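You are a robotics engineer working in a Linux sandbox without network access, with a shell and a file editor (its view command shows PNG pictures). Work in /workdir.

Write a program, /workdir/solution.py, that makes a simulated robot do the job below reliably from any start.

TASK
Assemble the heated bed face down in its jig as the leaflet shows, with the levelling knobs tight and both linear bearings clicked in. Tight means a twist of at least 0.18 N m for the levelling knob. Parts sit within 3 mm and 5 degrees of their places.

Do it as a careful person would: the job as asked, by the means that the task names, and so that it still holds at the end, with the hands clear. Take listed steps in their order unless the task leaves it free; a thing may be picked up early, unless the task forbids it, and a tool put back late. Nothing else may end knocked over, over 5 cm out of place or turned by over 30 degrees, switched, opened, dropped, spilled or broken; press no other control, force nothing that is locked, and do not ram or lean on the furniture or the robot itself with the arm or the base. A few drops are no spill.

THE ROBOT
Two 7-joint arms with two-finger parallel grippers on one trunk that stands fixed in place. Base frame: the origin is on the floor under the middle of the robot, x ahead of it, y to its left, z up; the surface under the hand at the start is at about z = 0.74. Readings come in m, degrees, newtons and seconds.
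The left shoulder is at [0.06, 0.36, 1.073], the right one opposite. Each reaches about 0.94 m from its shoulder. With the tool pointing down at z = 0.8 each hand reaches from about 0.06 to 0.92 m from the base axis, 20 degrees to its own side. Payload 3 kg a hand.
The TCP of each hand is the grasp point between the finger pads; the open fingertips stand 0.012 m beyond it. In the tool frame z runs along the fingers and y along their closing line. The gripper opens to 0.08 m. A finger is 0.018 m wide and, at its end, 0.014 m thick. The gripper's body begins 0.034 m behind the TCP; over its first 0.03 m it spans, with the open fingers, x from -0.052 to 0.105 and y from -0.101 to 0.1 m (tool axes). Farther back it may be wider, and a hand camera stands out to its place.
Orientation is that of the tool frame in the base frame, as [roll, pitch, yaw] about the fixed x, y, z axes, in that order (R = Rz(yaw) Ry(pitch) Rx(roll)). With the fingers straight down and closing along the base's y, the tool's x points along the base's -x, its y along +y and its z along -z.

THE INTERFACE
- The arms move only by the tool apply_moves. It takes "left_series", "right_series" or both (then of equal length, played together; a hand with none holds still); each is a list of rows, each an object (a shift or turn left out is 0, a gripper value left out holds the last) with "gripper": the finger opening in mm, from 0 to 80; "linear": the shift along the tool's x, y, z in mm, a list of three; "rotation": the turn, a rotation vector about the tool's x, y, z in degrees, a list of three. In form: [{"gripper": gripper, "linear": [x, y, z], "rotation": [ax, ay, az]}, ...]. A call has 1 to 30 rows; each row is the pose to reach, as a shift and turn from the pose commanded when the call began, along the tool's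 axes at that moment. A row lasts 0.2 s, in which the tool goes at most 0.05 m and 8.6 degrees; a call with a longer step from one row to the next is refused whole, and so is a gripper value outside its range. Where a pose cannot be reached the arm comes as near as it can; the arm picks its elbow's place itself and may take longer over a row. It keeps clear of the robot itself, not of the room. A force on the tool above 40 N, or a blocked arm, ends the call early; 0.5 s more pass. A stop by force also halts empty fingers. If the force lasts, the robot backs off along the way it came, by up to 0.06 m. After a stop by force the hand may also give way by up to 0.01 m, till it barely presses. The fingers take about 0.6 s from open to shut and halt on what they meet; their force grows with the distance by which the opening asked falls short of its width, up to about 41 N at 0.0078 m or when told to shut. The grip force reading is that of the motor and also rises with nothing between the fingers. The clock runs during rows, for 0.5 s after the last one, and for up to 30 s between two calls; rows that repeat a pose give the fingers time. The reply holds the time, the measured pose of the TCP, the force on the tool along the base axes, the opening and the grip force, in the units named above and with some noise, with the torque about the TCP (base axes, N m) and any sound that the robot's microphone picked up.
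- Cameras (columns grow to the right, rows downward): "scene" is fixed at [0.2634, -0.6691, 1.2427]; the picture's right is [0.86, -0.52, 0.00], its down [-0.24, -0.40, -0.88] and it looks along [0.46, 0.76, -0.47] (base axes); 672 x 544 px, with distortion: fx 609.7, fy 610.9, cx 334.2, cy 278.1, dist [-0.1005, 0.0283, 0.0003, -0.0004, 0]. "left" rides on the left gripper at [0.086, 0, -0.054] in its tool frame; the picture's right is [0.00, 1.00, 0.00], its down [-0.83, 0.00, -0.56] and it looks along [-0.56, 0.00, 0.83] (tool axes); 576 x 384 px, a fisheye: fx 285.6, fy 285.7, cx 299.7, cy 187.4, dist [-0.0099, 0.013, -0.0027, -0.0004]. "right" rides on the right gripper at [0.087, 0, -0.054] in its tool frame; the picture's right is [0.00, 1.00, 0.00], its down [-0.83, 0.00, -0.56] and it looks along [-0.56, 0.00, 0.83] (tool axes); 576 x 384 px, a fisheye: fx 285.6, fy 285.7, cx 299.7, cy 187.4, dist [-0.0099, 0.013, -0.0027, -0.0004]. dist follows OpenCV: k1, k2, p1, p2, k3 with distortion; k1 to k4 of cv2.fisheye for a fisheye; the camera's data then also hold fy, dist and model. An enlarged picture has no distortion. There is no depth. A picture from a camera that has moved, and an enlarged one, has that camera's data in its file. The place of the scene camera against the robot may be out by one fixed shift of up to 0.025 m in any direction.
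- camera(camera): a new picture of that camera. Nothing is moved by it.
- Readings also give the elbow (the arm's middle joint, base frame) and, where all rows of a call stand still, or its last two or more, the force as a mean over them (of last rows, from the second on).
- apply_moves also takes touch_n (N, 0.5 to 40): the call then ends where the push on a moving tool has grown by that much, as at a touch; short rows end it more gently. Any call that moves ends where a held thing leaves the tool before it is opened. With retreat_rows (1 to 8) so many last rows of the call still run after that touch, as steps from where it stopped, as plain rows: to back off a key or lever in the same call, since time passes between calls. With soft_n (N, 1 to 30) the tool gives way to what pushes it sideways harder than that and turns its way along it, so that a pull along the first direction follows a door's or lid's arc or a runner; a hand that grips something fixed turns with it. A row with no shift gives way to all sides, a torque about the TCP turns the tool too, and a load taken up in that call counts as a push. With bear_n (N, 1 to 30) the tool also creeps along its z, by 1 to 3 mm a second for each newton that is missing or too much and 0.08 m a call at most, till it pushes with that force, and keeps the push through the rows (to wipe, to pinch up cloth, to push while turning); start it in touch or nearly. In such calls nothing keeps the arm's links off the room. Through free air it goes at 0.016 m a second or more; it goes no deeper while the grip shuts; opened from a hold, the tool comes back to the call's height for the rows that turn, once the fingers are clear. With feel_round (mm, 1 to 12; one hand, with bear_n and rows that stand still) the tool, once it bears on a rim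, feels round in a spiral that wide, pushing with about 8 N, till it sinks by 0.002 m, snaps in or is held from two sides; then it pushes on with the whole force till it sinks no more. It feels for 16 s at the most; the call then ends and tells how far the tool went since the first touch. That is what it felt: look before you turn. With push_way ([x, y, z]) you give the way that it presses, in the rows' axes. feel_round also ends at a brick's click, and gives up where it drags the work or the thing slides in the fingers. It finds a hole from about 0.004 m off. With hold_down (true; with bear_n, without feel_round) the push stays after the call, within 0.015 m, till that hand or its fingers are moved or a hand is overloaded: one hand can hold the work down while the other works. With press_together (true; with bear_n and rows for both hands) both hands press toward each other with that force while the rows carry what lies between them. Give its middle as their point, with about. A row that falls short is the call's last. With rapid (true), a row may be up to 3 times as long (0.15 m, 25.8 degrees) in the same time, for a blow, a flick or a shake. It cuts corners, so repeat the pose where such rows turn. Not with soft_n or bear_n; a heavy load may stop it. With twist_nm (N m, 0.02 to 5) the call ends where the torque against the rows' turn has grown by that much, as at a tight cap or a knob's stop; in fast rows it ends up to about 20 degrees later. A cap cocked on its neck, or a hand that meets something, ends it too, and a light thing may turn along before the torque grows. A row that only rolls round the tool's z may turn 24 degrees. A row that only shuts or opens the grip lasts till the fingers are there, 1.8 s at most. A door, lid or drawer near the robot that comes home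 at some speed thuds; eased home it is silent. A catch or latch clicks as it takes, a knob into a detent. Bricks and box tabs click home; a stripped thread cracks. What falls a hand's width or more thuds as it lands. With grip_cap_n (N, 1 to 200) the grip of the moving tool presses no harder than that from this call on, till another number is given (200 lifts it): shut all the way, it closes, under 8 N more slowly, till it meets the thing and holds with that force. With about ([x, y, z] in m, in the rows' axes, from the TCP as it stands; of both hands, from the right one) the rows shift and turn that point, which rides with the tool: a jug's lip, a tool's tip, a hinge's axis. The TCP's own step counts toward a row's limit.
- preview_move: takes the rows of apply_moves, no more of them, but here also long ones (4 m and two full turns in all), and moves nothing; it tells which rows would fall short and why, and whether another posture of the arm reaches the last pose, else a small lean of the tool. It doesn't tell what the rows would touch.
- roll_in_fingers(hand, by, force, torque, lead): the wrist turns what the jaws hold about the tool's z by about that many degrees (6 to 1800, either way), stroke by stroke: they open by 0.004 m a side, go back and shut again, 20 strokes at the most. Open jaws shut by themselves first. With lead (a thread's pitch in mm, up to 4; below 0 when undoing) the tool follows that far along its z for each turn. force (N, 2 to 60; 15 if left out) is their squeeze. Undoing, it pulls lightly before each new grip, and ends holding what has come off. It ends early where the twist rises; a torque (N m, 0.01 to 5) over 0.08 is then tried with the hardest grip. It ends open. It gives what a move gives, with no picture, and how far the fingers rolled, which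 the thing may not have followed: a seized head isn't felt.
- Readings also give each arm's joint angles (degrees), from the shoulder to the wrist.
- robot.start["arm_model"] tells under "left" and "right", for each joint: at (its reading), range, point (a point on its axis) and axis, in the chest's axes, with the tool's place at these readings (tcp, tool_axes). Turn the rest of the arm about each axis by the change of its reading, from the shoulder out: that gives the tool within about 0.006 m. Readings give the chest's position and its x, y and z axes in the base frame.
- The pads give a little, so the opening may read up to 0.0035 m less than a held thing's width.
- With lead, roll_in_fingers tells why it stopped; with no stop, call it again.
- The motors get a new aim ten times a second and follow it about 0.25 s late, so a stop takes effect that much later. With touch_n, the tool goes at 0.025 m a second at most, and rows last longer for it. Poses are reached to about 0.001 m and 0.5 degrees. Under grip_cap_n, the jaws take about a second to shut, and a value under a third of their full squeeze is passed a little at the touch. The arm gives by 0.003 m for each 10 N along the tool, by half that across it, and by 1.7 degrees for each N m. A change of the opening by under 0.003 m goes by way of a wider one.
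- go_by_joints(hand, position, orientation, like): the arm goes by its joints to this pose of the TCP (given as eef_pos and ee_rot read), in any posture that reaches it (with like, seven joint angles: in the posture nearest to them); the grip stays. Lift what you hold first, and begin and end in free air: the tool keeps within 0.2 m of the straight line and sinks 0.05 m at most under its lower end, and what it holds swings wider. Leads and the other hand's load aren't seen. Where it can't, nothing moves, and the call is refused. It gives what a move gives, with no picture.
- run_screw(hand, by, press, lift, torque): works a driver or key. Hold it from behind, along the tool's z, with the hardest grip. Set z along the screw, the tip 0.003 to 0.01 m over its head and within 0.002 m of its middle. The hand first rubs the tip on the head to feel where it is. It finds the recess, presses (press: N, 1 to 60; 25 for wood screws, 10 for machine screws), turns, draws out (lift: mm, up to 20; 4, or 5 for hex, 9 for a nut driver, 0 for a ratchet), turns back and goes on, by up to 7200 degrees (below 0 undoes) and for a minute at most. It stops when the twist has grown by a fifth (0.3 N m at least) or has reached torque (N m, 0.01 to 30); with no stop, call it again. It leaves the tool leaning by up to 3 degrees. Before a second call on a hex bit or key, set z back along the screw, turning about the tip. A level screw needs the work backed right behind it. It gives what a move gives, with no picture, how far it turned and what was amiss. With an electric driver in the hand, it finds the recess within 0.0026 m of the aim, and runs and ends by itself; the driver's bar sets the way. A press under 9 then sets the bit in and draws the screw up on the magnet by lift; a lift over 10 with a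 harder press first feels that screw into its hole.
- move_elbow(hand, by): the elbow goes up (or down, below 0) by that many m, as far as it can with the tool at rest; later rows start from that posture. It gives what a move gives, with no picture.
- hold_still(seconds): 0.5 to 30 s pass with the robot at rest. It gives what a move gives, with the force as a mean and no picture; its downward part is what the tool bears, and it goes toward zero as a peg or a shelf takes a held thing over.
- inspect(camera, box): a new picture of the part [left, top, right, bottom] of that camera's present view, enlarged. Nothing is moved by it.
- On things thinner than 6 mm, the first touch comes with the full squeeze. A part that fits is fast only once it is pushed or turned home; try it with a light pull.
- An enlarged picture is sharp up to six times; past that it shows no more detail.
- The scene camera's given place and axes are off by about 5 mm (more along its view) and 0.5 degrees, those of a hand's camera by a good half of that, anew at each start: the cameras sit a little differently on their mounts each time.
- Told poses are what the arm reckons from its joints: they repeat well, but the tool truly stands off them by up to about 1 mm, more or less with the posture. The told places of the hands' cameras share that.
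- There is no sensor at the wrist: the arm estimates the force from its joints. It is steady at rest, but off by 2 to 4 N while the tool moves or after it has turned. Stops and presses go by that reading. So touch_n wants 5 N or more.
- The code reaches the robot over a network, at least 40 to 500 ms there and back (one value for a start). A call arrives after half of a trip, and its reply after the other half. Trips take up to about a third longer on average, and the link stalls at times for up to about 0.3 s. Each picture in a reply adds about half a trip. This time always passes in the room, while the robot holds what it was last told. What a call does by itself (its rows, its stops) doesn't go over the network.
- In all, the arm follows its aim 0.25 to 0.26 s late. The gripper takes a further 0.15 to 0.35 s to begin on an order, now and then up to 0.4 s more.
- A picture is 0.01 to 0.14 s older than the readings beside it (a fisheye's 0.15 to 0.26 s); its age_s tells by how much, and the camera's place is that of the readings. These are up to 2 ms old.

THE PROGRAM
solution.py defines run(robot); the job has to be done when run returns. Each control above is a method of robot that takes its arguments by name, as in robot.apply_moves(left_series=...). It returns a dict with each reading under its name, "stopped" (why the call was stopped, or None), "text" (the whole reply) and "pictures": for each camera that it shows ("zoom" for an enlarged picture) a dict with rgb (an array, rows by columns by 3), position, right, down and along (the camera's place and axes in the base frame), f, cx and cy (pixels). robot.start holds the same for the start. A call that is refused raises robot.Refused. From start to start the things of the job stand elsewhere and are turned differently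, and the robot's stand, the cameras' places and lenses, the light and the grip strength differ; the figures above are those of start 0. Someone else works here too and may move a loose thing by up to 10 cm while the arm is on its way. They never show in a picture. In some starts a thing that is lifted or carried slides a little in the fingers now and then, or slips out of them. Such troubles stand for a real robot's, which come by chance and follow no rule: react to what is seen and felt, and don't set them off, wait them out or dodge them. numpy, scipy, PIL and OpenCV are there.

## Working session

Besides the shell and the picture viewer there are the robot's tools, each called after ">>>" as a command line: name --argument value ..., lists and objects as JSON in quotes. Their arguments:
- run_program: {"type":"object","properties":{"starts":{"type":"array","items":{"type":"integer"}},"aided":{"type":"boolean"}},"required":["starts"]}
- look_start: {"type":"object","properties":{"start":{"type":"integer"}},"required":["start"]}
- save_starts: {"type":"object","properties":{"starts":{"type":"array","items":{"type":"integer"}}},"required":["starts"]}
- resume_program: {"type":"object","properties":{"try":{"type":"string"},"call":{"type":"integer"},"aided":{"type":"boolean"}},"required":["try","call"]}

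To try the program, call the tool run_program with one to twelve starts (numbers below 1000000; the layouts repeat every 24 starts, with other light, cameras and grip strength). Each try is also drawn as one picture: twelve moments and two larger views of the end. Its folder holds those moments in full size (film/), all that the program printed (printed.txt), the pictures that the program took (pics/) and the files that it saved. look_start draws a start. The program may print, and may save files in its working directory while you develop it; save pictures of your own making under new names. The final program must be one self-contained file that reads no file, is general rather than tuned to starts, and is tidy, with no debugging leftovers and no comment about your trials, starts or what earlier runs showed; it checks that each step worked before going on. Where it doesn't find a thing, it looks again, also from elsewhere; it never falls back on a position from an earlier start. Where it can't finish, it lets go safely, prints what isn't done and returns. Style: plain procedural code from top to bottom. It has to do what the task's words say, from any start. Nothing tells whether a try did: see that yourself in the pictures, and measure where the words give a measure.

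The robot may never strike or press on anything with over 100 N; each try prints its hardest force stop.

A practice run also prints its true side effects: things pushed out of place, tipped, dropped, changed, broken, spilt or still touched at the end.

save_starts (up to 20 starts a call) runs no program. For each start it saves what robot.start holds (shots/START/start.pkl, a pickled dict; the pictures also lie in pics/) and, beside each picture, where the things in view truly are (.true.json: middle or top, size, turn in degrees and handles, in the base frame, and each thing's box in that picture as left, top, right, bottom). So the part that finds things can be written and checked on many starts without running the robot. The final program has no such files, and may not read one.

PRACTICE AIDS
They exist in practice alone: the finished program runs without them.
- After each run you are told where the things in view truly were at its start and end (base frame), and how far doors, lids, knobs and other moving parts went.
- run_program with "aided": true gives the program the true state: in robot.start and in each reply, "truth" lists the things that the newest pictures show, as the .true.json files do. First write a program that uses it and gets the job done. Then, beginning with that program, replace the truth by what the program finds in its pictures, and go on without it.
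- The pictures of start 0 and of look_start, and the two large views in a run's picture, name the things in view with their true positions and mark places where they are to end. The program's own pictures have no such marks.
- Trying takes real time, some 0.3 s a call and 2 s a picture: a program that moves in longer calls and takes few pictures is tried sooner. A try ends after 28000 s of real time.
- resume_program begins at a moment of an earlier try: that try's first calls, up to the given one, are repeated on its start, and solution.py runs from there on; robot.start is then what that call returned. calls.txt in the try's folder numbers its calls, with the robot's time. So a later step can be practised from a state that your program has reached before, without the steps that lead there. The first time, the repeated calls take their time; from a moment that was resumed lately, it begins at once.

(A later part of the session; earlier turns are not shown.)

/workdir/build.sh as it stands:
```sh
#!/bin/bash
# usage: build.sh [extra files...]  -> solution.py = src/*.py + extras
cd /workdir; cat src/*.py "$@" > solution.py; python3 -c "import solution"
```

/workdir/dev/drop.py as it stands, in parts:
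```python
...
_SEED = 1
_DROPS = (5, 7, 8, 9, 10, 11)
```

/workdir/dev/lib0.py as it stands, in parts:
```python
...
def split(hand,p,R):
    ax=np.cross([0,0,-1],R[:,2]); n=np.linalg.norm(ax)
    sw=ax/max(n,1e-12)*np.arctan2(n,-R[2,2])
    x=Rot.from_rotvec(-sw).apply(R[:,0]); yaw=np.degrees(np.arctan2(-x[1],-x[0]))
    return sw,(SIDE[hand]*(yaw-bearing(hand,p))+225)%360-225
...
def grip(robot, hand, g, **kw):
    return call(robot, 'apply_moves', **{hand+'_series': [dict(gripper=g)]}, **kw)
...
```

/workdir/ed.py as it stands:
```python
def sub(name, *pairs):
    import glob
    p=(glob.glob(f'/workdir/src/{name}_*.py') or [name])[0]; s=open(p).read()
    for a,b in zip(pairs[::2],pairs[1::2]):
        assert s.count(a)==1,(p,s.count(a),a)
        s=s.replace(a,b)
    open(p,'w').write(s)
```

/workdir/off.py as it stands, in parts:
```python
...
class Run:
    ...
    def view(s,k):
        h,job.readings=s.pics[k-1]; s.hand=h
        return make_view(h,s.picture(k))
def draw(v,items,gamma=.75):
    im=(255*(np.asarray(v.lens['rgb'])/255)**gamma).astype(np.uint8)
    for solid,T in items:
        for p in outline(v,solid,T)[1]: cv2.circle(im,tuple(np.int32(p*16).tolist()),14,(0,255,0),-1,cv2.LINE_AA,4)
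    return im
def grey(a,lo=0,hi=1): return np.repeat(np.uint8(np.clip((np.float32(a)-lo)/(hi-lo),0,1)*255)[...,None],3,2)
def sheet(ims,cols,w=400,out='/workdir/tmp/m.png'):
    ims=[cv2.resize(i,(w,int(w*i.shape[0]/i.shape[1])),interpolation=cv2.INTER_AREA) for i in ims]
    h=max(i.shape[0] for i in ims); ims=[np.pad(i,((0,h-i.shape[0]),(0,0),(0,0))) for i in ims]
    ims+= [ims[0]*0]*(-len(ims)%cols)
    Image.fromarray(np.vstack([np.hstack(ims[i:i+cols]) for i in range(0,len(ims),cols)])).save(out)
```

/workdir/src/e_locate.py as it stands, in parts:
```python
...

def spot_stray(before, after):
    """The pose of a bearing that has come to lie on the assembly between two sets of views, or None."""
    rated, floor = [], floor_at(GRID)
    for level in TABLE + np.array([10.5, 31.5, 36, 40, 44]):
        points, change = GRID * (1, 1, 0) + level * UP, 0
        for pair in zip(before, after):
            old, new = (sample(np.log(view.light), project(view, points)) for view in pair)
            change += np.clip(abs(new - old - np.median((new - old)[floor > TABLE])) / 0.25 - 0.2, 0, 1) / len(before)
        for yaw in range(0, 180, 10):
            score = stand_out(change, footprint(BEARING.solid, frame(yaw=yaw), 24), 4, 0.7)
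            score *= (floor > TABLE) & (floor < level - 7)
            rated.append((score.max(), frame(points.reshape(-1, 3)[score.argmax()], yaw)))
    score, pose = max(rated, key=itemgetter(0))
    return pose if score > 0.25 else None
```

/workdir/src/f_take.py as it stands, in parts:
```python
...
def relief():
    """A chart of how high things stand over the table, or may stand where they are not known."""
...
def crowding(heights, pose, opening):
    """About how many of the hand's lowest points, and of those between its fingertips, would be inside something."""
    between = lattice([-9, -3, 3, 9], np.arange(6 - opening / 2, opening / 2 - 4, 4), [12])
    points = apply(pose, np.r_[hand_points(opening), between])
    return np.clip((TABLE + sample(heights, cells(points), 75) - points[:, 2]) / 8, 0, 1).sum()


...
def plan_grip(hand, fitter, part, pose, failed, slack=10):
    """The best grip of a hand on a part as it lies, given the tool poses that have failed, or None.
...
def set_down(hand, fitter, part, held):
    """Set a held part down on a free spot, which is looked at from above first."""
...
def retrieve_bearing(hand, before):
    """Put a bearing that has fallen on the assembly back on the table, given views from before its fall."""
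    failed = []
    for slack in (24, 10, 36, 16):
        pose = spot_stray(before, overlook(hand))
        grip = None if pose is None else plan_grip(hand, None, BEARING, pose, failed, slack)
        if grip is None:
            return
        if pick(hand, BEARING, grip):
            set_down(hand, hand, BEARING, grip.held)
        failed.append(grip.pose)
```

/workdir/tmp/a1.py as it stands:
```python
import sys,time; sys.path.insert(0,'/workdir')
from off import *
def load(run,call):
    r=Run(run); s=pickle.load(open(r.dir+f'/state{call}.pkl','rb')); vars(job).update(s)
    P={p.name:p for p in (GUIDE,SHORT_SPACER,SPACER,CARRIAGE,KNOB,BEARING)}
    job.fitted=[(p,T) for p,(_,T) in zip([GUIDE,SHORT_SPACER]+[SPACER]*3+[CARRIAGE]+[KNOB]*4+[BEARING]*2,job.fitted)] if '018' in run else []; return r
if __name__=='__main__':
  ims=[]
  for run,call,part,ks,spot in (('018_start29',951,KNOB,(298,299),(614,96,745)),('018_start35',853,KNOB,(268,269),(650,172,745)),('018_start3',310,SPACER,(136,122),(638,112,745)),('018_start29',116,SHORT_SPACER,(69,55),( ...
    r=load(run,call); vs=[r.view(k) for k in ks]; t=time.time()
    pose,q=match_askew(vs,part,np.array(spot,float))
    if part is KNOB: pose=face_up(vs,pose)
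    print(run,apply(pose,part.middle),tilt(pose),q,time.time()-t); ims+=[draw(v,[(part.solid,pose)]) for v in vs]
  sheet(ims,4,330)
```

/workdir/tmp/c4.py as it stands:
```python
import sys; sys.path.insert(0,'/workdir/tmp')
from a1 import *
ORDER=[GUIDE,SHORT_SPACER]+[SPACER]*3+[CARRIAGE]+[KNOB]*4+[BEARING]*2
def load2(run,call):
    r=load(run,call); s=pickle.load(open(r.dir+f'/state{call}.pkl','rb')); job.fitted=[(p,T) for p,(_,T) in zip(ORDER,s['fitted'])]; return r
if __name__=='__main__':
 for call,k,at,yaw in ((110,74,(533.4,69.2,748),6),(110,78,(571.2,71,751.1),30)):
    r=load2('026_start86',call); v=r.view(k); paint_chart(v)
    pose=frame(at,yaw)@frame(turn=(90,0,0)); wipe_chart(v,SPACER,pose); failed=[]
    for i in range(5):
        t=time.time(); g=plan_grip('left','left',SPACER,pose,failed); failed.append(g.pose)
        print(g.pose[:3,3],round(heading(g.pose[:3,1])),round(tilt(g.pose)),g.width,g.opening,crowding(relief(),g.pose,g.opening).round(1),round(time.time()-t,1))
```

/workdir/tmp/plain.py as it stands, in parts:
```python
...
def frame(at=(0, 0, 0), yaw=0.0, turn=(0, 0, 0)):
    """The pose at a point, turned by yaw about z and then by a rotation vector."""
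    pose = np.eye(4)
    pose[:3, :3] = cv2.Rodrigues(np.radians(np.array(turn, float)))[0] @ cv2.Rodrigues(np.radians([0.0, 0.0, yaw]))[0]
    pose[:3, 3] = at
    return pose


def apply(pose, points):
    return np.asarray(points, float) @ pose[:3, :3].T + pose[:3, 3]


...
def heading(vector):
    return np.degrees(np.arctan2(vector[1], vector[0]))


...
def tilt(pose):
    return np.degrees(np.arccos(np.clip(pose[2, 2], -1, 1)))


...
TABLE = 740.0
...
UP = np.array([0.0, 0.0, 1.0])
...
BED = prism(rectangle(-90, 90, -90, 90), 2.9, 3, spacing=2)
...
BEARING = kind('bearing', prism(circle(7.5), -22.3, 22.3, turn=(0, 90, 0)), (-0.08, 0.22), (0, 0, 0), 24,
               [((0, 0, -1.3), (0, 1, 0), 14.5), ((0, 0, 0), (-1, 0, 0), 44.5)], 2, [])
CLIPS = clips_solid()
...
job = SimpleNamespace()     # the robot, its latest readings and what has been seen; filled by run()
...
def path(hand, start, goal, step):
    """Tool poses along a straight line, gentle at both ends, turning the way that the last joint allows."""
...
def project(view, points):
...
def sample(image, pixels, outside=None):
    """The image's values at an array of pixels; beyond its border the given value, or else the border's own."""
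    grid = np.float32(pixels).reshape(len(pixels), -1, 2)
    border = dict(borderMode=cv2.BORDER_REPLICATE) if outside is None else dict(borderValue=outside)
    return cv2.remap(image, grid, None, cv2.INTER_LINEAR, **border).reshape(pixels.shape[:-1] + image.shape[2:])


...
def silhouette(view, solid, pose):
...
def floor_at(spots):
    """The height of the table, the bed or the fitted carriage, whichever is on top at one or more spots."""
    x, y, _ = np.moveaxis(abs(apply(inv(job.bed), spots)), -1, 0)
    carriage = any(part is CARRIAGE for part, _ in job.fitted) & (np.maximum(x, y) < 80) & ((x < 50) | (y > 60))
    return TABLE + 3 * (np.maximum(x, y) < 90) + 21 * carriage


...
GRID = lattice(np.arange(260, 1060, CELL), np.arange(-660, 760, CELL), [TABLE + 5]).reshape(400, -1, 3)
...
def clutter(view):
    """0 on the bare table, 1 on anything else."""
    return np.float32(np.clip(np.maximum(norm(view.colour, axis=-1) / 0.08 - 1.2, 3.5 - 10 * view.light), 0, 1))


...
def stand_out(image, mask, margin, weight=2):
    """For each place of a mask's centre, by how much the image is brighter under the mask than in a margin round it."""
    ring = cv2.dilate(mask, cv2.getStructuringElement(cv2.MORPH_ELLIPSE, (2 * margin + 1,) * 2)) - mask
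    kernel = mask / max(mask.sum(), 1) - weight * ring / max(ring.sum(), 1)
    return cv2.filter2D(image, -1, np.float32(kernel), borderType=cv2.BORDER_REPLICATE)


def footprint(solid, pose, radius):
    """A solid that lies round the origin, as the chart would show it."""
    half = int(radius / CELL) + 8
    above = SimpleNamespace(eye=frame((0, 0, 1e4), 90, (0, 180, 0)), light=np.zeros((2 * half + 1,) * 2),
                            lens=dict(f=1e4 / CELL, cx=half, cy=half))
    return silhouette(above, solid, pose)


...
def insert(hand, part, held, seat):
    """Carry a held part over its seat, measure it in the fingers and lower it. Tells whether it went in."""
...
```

```bash
cd /workdir && python3 - <<'E'
from ed import sub
sub('f', """            misses.pop()
""", """            misses, failed = misses[:-1], []
""")
E
cat > tmp/e1.py <<'E'
import sys; sys.path.insert(0,'/workdir/tmp')
from c4 import *
import re
cases=[]
for f in sorted(glob.glob('/workdir/runs/02[378]_*/trace.txt')):
    run=f.split('/')[-2]; L=open(f).read().split('\n'); r=None; seen=[]
    for i,l in enumerate(L):
        if l.startswith('== call'): c0=int(l.split()[2]); seen=[]
        if l.startswith('#'): n=int(l.split()[0][1:])
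        if 'sight_bed<' in l: pass
        if '> spot_stray' in l:
            r=load2(run,c0)
            ins=[j for j in range(c0,len(r.log)) if r.log[j][0]=='inspect']
            b=ins[:2]; a=[j for j in ins if j<=n][-2:]
            tr=[(np.array(t['centre'])*1000,t['yaw'],t['size']) for t in r.log[a[1]][2].get('truth',[]) if 'linear' in t['name']]
            tr=[t for t in tr if abs(apply(inv(job.bed),t[0]))[:2].max()<135 and not any(norm(t[0]-T[:3,3])<4 for p,T in job.fitted)]
            key=str([np.round(t[0]/4) for t in tr])
            if key in seen: continue
            seen.append(key)
            cases.append(dict(run=run,n=n,bed=job.bed,nfit=len(job.fitted),fitted=[T for p,T in job.fitted],truth=tr,before=[r.view(r.log[j][3]) for j in b],after=[r.view(r.log[j][3]) for j in a]))
            print(len(cases)-1,run,n,[(apply(inv(job.bed),t[0]).round(),t[1]) for t in tr],l.split('->')[1])
pickle.dump(cases,open('/workdir/tmp/strays.pkl','wb'))
E
python3 tmp/e1.py | sed 's/array//g'
```

```text
0 027_start102 1106 [(([ 30., -93.,  21.]), -92.0)]  [686.   50.  750.5]y70t0
1 027_start104 1022 [(([ 36., -68.,  32.]), 90.0)]  [738. 124. 776.]y90t0
2 027_start104 1043 []  None
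3 027_start105 1149 [(([  -1., -122.,    9.]), -90.0)]  [750. 154. 780.]y90t0
4 027_start105 1275 [(([-17., -66.,  32.]), -90.0)]  [736.  188.  771.5]y90t0
5 027_start105 1294 []  [746.  152.  771.5]y70t0
6 027_start107 1291 [(([   8., -107.,    9.]), -90.0)]  [704.  152.  771.5]y120t0
7 027_start107 1419 [(([  1., -95.,  20.]), -82.0)]  [706.  154.  771.5]y110t0
8 027_start107 1438 []  [702.  156.  771.5]y0t0
9 027_start96 983 [(([-51., -24.,  11.]), -90.0)]  [652.  120.  750.5]y90t0
10 027_start97 983 [(([-34., -36.,  36.]), -81.0)]  [620.    2.  771.5]y100t0
11 027_start97 1002 []  None
12 027_start97 1103 []  None
13 027_start98 1291 [(([ 29., -93.,  21.]), 89.0)]  [734.  100.  750.5]y70t0
14 027_start98 1437 [(([-14., -92.,  21.]), 96.0)]  [690.  100.  750.5]y80t0
15 027_start98 1461 [(([-14., -91.,  21.]), 95.0)]  [688.  100.  750.5]y70t0
16 028_start100 950 []  None
17 028_start100 1029 [(([-29., -61.,  31.]), -91.0)]  [676.   38.  771.5]y90t0
18 028_start100 1072 []  None
19 028_start101 802 [(([ 10., -32.,  31.]), 78.0)]  [666.  158.  771.5]y80t0
20 028_start101 821 []  [734.  154.  750.5]y90t0
21 028_start103 1004 [(([  8., -52.,  31.]), -90.0)]  [664.   38.  771.5]y90t0
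22 028_start103 1023 []  None
23 028_start103 1127 [(([-73., -72.,  44.]), 89.0)]  [582.  16. 776.]y90t0
24 028_start103 1147 []  None
25 028_start105 810 [(([-14., -45.,  32.]), -81.0)]  [738.  196.  771.5]y100t0
26 028_start105 829 []  [708.  262.  771.5]y0t0
27 028_start106 872 [(([-17., -18.,  31.]), 96.0)]  [686.  170.  771.5]y90t0
28 028_start110 765 [(([  13., -119.,    8.]), 89.0)]  [656.   50.  771.5]y90t0
29 028_start111 867 [(([  15., -108.,   10.]), 89.0)]  [654. 100. 780.]y80t0
30 028_start96 821 [(([ -8., -65.,  31.]), -90.0)]  [696.   86.  771.5]y90t0
31 028_start96 840 []  None
32 028_start98 836 [(([  22., -125.,    8.]), 90.0)]  [722. 100. 780.]y90t0
33 028_start98 1008 [(([-15., -45.,  31.]), 90.0)]  [688.  144.  771.5]y90t0
34 028_start98 1027 []  [722. 100. 780.]y90t0
35 028_start99 1016 [(([-18., -24.,  32.]), 95.0)]  [688.  168.  771.5]y90t0
36 028_start99 1036 []  [782.  158.  750.5]y90t0
37 028_start99 1138 [(([ -43., -106.,   11.]), 91.0)]  [662. 102. 780.]y60t0
```

```bash
cd /workdir; cat > tmp/e2.py <<'E'
import sys; sys.path.insert(0,'/workdir/tmp')
from c4 import *
cases=pickle.load(open('/workdir/tmp/strays.pkl','rb'))
ims=[]
for k in map(int,sys.argv[1:]):
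    c=cases[k]
    for b,a in zip(c['before'],c['after']):
        ims+=[draw(a,[]),grey(abs(np.log(a.light/b.light)),0,.6)]
sheet(ims,4,340)
E
python3 tmp/e2.py 14 26 27 37
```

```text
(no output)
```

View /workdir/tmp/m.png

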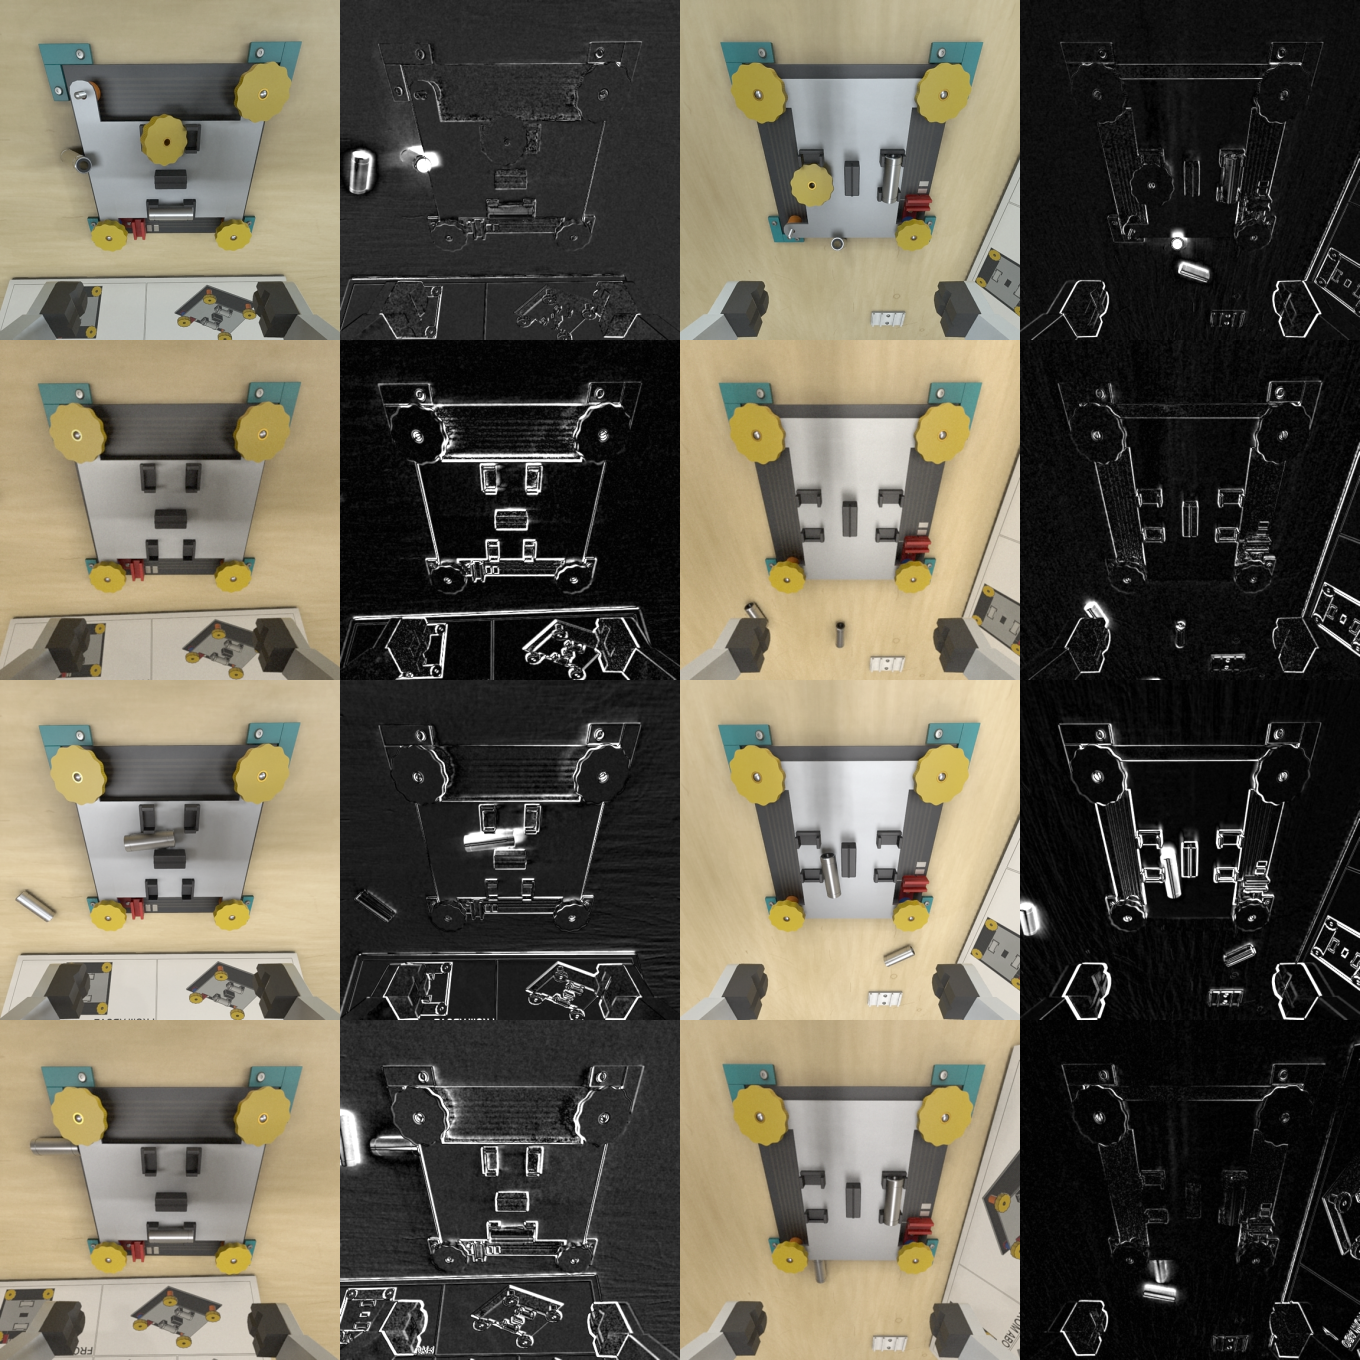

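```bash
cd /workdir && cat > tmp/e3.py <<'E'
import sys; sys.path.insert(0,'/workdir/tmp')
from c4 import *
cases=pickle.load(open('/workdir/tmp/strays.pkl','rb'))
def novelty(old, new):
    ratio = np.median((new.light / old.light)[silhouette(new, BED, job.bed) > 0])
    low, high = (ratio * spread(old.light, np.ones((K, K), np.uint8)) for spread in (cv2.erode, cv2.dilate))
    return np.clip(np.log(np.maximum(low / new.light, new.light / high)) / S - 0.3, 0, 1) * np.maximum(clutter(new), W)
def stray(before, after):
    rated, floor = [], floor_at(GRID)
    near = abs(apply(inv(job.bed), GRID))[..., :2].max(2) < 128
    images=[novelty(*pair) for pair in zip(before, after)]
    for level in TABLE + np.array([7.5, 10.5, 20, 31.5, 36, 40, 44]):
        points = GRID * (1, 1, 0) + level * UP
        changes = [sample(im, project(v, points), 0) for im, v in zip(images, after)]
        for yaw in range(0, 180, 10):
            mask=footprint(BEARING.solid, frame(yaw=yaw), 24)
            score = np.sqrt(np.prod([np.maximum(0,stand_out(c, mask, 4, 0.7)) for c in changes],0))
            score *= near & (floor < level - 7)
            rated.append((score.max(), frame(points.reshape(-1, 3)[score.argmax()], yaw)))
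    return max(rated, key=itemgetter(0))
for k,c in enumerate(cases):
    job.bed=c['bed']; job.fitted=list(zip(ORDER,c['fitted'])); o=f'{k:2d} '+(str(apply(inv(job.bed),c['truth'][0][0]).round()) if c['truth'] else '-').ljust(20)
    for K,S,W in ((9,.15,.3),(9,.15,1),(13,.1,.4)):
        s,T=stray(c['before'],c['after'])
        o+=f' | {s:.2f} '+(str(np.r_[T[:3,3]-c['truth'][0][0],(heading(T[:3,0])-c['truth'][0][1]+90)%180-90].round().astype(int)) if c['truth'] else str(apply(inv(job.bed),T[:3,3]).astype(int))*int(s>.08)).ljust(19)
    print(o)
E
python3 tmp/e3.py
```

```text
 0 [ 30. -93.  21.]     | 0.36 [ 0 13 10 22]       | 0.53 [  2  -1 -10  -8]   | 0.38 [  0   1 -10 -28]  
 1 [ 36. -68.  32.]     | 0.54 [-4 12  0  0]       | 0.61 [-2  8  0  0]       | 0.57 [-4 12  0  0]      
 2 -                    | 0.03                     | 0.10 [  21 -126   44]    | 0.03                    
 3 [  -1. -122.    9.]  | 0.43 [-3  8  0  0]       | 0.65 [-3 10  2  0]       | 0.44 [-3  8  0  0]      
 4 [-17. -66.  32.]     | 0.69 [-1 14  0  0]       | 0.76 [-1 14  0  0]       | 0.70 [-1 14  0  0]      
 5 -                    | 0.11 [ -13 -112   11]    | 0.37 [ -13 -112   11]    | 0.16 [ -11 -116    8]   
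 6 [   8. -107.    9.]  | 0.49 [-2 -1  2  0]       | 0.70 [-2 -7 -2 10]       | 0.51 [-2 -1  2  0]      
 7 [  1. -95.  20.]     | 0.29 [ -1   4 -10 -28]   | 0.35 [-1  0  0  2]       | 0.27 [ -1   2 -12 -28]  
 8 -                    | 0.15 [   1 -112    7]    | 0.48 [   1 -112    7]    | 0.17 [   1 -114    7]   
 9 [-51. -24.  11.]     | 0.16 [-6  5  0  0]       | 0.19 [-6  5  0  0]       | 0.12 [-4  7  9  0]      
10 [-34. -36.  36.]     | 0.58 [ 0 -2 -4  1]       | 0.70 [ 0 -2 -4  1]       | 0.56 [ 0 -2 -4  1]      
11 -                    | 0.00                     | 0.02                     | 0.01                    
12 -                    | 0.12 [ -79 -126   37]    | 0.26 [ -77 -126   32]    | 0.15 [ -81 -126   32]   
13 [ 29. -93.  21.]     | 0.34 [  3   0 -14 -29]   | 0.52 [  1  -2 -10 -19]   | 0.36 [  3  -2 -14  -9]  
14 [-14. -92.  21.]     | 0.43 [-2  2 -1 -6]       | 0.55 [-2  2 -1 -6]       | 0.46 [-2  2 -1 -6]      
15 [-14. -91.  21.]     | 0.43 [ -2  -1 -10 -25]   | 0.54 [  0  -1 -14 -15]   | 0.45 [ -2  -1 -10 -25]  
16 -                    | 0.22 [ -11 -126   43]    | 0.39 [ -11 -126   43]    | 0.26 [ -13 -126   43]   
17 [-29. -61.  31.]     | 0.70 [ 0 10  0  1]       | 0.80 [ 0 10  0  1]       | 0.70 [0 8 0 1]          
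18 -                    | 0.07                     | 0.25 [ -13 -126   35]    | 0.07                    
19 [ 10. -32.  31.]     | 0.67 [0 0 0 2]           | 0.73 [0 0 0 2]           | 0.66 [0 0 0 2]          
20 -                    | 0.06                     | 0.16 [ -27 -126   39]    | 0.09 [ -29 -126   43]   
21 [  8. -52.  31.]     | 0.66 [-1  6  0  0]       | 0.80 [-1  2  5  0]       | 0.69 [-1  6  0  0]      
22 -                    | 0.01                     | 0.01                     | 0.01                    
23 [-73. -72.  44.]     | 0.47 [ 0 -1 -4  1]       | 0.56 [ 0 -1 -4  1]       | 0.44 [-2 -3 -8  1]      
24 -                    | 0.01                     | 0.01                     | 0.01                    
25 [-14. -45.  32.]     | 0.64 [-2  2  0  1]       | 0.74 [-2  2  0  1]       | 0.66 [-2  2  0  1]      
26 -                    | 0.01                     | 0.01                     | 0.01                    
27 [-17. -18.  31.]     | 0.51 [ 1 -2  0 -6]       | 0.59 [-1  0  0 -6]       | 0.50 [ 1  0  5 -6]      
28 [  13. -119.    8.]  | 0.52 [-1  2  0  1]       | 0.74 [-1  2  0  1]       | 0.54 [-1  2  0  1]      
29 [  15. -108.   10.]  | 0.37 [-1 -2 -2  1]       | 0.50 [-1  2 -2 21]       | 0.37 [-1 -2 -2  1]      
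30 [ -8. -65.  31.]     | 0.66 [ 0 11  0  0]       | 0.74 [ 0 11  0  0]       | 0.68 [ 0 13  0  0]      
31 -                    | 0.01                     | 0.01                     | 0.01                    
32 [  22. -125.    8.]  | 0.48 [-4  5  2  0]       | 0.67 [-4 11  2  0]       | 0.49 [-4  7  2  0]      
33 [-15. -45.  31.]     | 0.69 [-1 -1  0  0]       | 0.80 [-1 -1  0  0]       | 0.72 [-1 -3  0  0]      
34 -                    | 0.12 [  14 -125    7]    | 0.39 [  14 -125    7]    | 0.15 [  14 -123    7]   
35 [-18. -24.  32.]     | 0.52 [ 0 -1  0 -5]       | 0.62 [ 0 -1  0 -5]       | 0.51 [ 0 -1  0 -5]      
36 -                    | 0.10 [-81 -48  45]       | 0.10 [-81 -48  45]       | 0.13 [-77 -74  41]      
37 [ -43. -106.   11.]  | 0.42 [ 1 -4 -2 -1]       | 0.65 [ 1 -4 -2 -1]       | 0.46 [ 1 -4 -2 -1]      
```

```bash
cd /workdir && grep -n "misses, failed = " src/f_take.py; python3 - <<'E'
from ed import sub
s=open('src/e_locate.py').read()
old=s[s.index('def spot_stray'):]
sub('e', old, '''def novelty(old, new):
    """About 1 where a view shows a thing that an earlier view from about the same place does not."""
    ratio = np.median((new.light / old.light)[silhouette(new, BED, job.bed) > 0])
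    low, high = (ratio * spread(old.light, np.ones((9, 9), np.uint8)) for spread in (cv2.erode, cv2.dilate))
    change = np.log(np.maximum(low / new.light, new.light / high))
    return np.clip(change / 0.15 - 0.3, 0, 1) * np.maximum(clutter(new), 0.3)


def spot_stray(before, after):
    """The pose of a bearing that has come to lie on or against the assembly between two sets of views, or None."""
    images, rated = [novelty(old, new) for old, new in zip(before, after)], []
    floor, near = floor_at(GRID), abs(apply(inv(job.bed), GRID))[..., :2].max(2) < 122
    for level in TABLE + np.array([7.5, 10.5, 20, 31.5, 36, 40, 44]):
        points = GRID * (1, 1, 0) + level * UP
        charts = [sample(image, project(view, points), 0) for image, view in zip(images, after)]
        for yaw in range(0, 180, 10):
            mask = footprint(BEARING.solid, frame(yaw=yaw), 24)
            score = np.prod([stand_out(chart, mask, 4, 0.7).clip(0) for chart in charts], axis=0)
            score *= near & (abs(level - floor - 14) < 7)
            rated.append((score.max(), frame(points.reshape(-1, 3)[score.argmax()], yaw)))
    score, pose = max(rated, key=itemgetter(0))
    return pose if score > 0.04 else None
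''')
sub('f', """            set_down(hand, hand, BEARING, grip.held)
""", """            set_down(hand, hand, BEARING, grip.held)
            return
""", "for slack in (24, 10, 36, 16):", "for slack in (24, 10, 36, 16, 30, 10):")
sub('a', """               [((0, 0, -1.3), (0, 1, 0), 14.5), ((0, 0, 0), (-1, 0, 0), 44.5)], 2, [])""",
"""               [((x, 0, -1.3), (0, 1, 0), 14.5) for x in (0, -18, 18)] + [((0, 0, 0), (-1, 0, 0), 44.5)], 2, [])""")
E
cat > tmp/e4.py <<'E'
import sys; sys.path.insert(0,'/workdir/tmp')
from c4 import *
cases=pickle.load(open('/workdir/tmp/strays.pkl','rb'))
for k,c in enumerate(cases):
    st=max(n for n in (int(f.split('state')[1][:-4]) for f in glob.glob(f"/workdir/runs/{c['run']}/state*.pkl")) if n<c['n'])
    vars(job).update(pickle.load(open(f"/workdir/runs/{c['run']}/state{st}.pkl",'rb')))
    job.fitted=list(zip(ORDER,c['fitted'])); o=f'{k:2d} '+(str(apply(inv(job.bed),c['truth'][0][0]).round()) if c['truth'] else '-').ljust(20)
    T=spot_stray(c['before'],c['after'])
    if T is not None:
        o+=(str(np.r_[T[:3,3]-c['truth'][0][0],(heading(T[:3,0])-c['truth'][0][1]+90)%180-90].round().astype(int)) if c['truth'] else 'FALSE').ljust(19)
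        failed=[]
        for slack in (24,10,36,16):
            g=plan_grip('left',None,BEARING,T,failed,slack); failed.append(g.pose)
            o+=f' | w{g.width:.0f} x{g.held[0,3]:.0f} l{180-tilt(g.pose):.0f} c{crowding(relief(),g.pose,g.opening):.0f}'
    if T is not None or c['truth']: print(o)
E
python3 tmp/e4.py
```

```text
239:            misses, failed = misses[:-1], []
 0 [ 30. -93.  21.]    [ 0 13 10 22]       | w44 x0 l0 c0 | w44 x0 l0 c0 | w14 x0 l12 c5 | w44 x-0 l20 c0
 1 [ 36. -68.  32.]    [-4 12  0  0]       | w14 x-16 l35 c1 | w14 x-14 l32 c2 | w14 x-16 l35 c1 | w44 x-0 l12 c0
 3 [  -1. -122.    9.] [-3  8  0  0]       | w14 x0 l0 c0 | w14 x-0 l20 c0 | w14 x0 l0 c0 | w14 x18 l0 c0
 4 [-17. -66.  32.]    [-1 14  0  0]       | w14 x0 l0 c4 | w14 x-0 l20 c0 | w14 x-3 l48 c5 | w44 x-3 l48 c5
 6 [   8. -107.    9.] [-2 -1  2  0]       | w14 x0 l0 c0 | w14 x-0 l20 c0 | w14 x0 l0 c0 | w14 x18 l0 c0
 7 [  1. -95.  20.]    [ -1   4 -10 -28]   | w14 x18 l0 c15 | w14 x-3 l48 c15 | w14 x16 l20 c13 | w14 x9 l48 c13
 9 [-51. -24.  11.]    
10 [-34. -36.  36.]    [ 0 -2 -4  1]       | w14 x-2 l35 c3 | w14 x0 l15 c7 | w14 x-2 l35 c5 | w44 x-3 l48 c15
13 [ 29. -93.  21.]    [  3   0 -14 -29]   | w14 x18 l0 c1 | w14 x16 l20 c0 | w14 x18 l0 c2 | w14 x16 l20 c0
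14 [-14. -92.  21.]    [-2  2 -1 -6]       | w14 x0 l0 c2 | w14 x-0 l20 c0 | w14 x18 l0 c0 | w14 x0 l0 c0
15 [-14. -91.  21.]    [ -2  -1 -10 -25]   | w14 x18 l0 c3 | w14 x16 l20 c0 | w14 x18 l0 c5 | w14 x16 l20 c0
17 [-29. -61.  31.]    [ 0 10  0  1]       | w14 x-0 l20 c8 | w14 x0 l0 c6 | w14 x0 l12 c3 | w44 x0 l12 c0
19 [ 10. -32.  31.]    [0 0 0 2]           | w14 x18 l0 c0 | w14 x-3 l48 c1 | w14 x16 l20 c0 | w44 x-2 l35 c12
21 [  8. -52.  31.]    [-1  6  0  0]       | w14 x0 l0 c0 | w14 x-0 l20 c0 | w14 x1 l32 c0 | w44 x1 l32 c11
23 [-73. -72.  44.]    [ 0 -1 -4  1]       | w14 x13 l35 c6 | w44 x-3 l48 c10 | w14 x-18 l12 c3 | w44 x1 l32 c12
25 [-14. -45.  32.]    [-2  2  0  1]       | w14 x0 l0 c1 | w14 x-0 l20 c0 | w14 x-3 l48 c1 | w44 x-2 l35 c9
27 [-17. -18.  31.]    [ 1 -2  0 -6]       | w14 x17 l32 c1 | w14 x13 l35 c1 | w14 x18 l15 c6 | w44 x-2 l35 c16
28 [  13. -119.    8.] [-1  2  0  1]       | w14 x0 l0 c0 | w14 x-0 l20 c0 | w14 x0 l0 c0 | w44 x0 l0 c12
29 [  15. -108.   10.] [-1 -2 -2  1]       | w14 x0 l0 c0 | w14 x-0 l20 c0 | w14 x0 l0 c0 | w14 x-3 l48 c0
30 [ -8. -65.  31.]    [ 0 11  0  0]       | w14 x0 l0 c0 | w14 x-0 l20 c0 | w14 x1 l32 c1 | w44 x-0 l20 c6
32 [  22. -125.    8.] [-4  5  2  0]       | w14 x0 l0 c0 | w44 x0 l0 c5 | w14 x-0 l20 c0 | w14 x0 l0 c0
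33 [-15. -45.  31.]    [-1 -1  0  0]       | w14 x0 l0 c1 | w14 x-0 l20 c0 | w14 x-3 l48 c1 | w44 x0 l0 c12
35 [-18. -24.  32.]    [ 0 -1  0 -5]       | w14 x18 l0 c1 | w14 x16 l20 c0 | w14 x17 l32 c1 | w44 x-3 l48 c11
37 [ -43. -106.   11.] [ 1 -4 -2 -1]       | w14 x-0 l20 c0 | w14 x0 l0 c1 | w14 x18 l0 c0 | w14 x0 l0 c2
```

```bash
cd /workdir && python3 - <<'E'
from ed import sub
sub('dev/drop.py', "_DROPS = (5, 7, 8, 9, 10, 11)", "_DROPS = (10, 11)")
E
./build.sh dev/hook.py dev/drop.py && cp -r src src_v029
```

```text
(no output)
```

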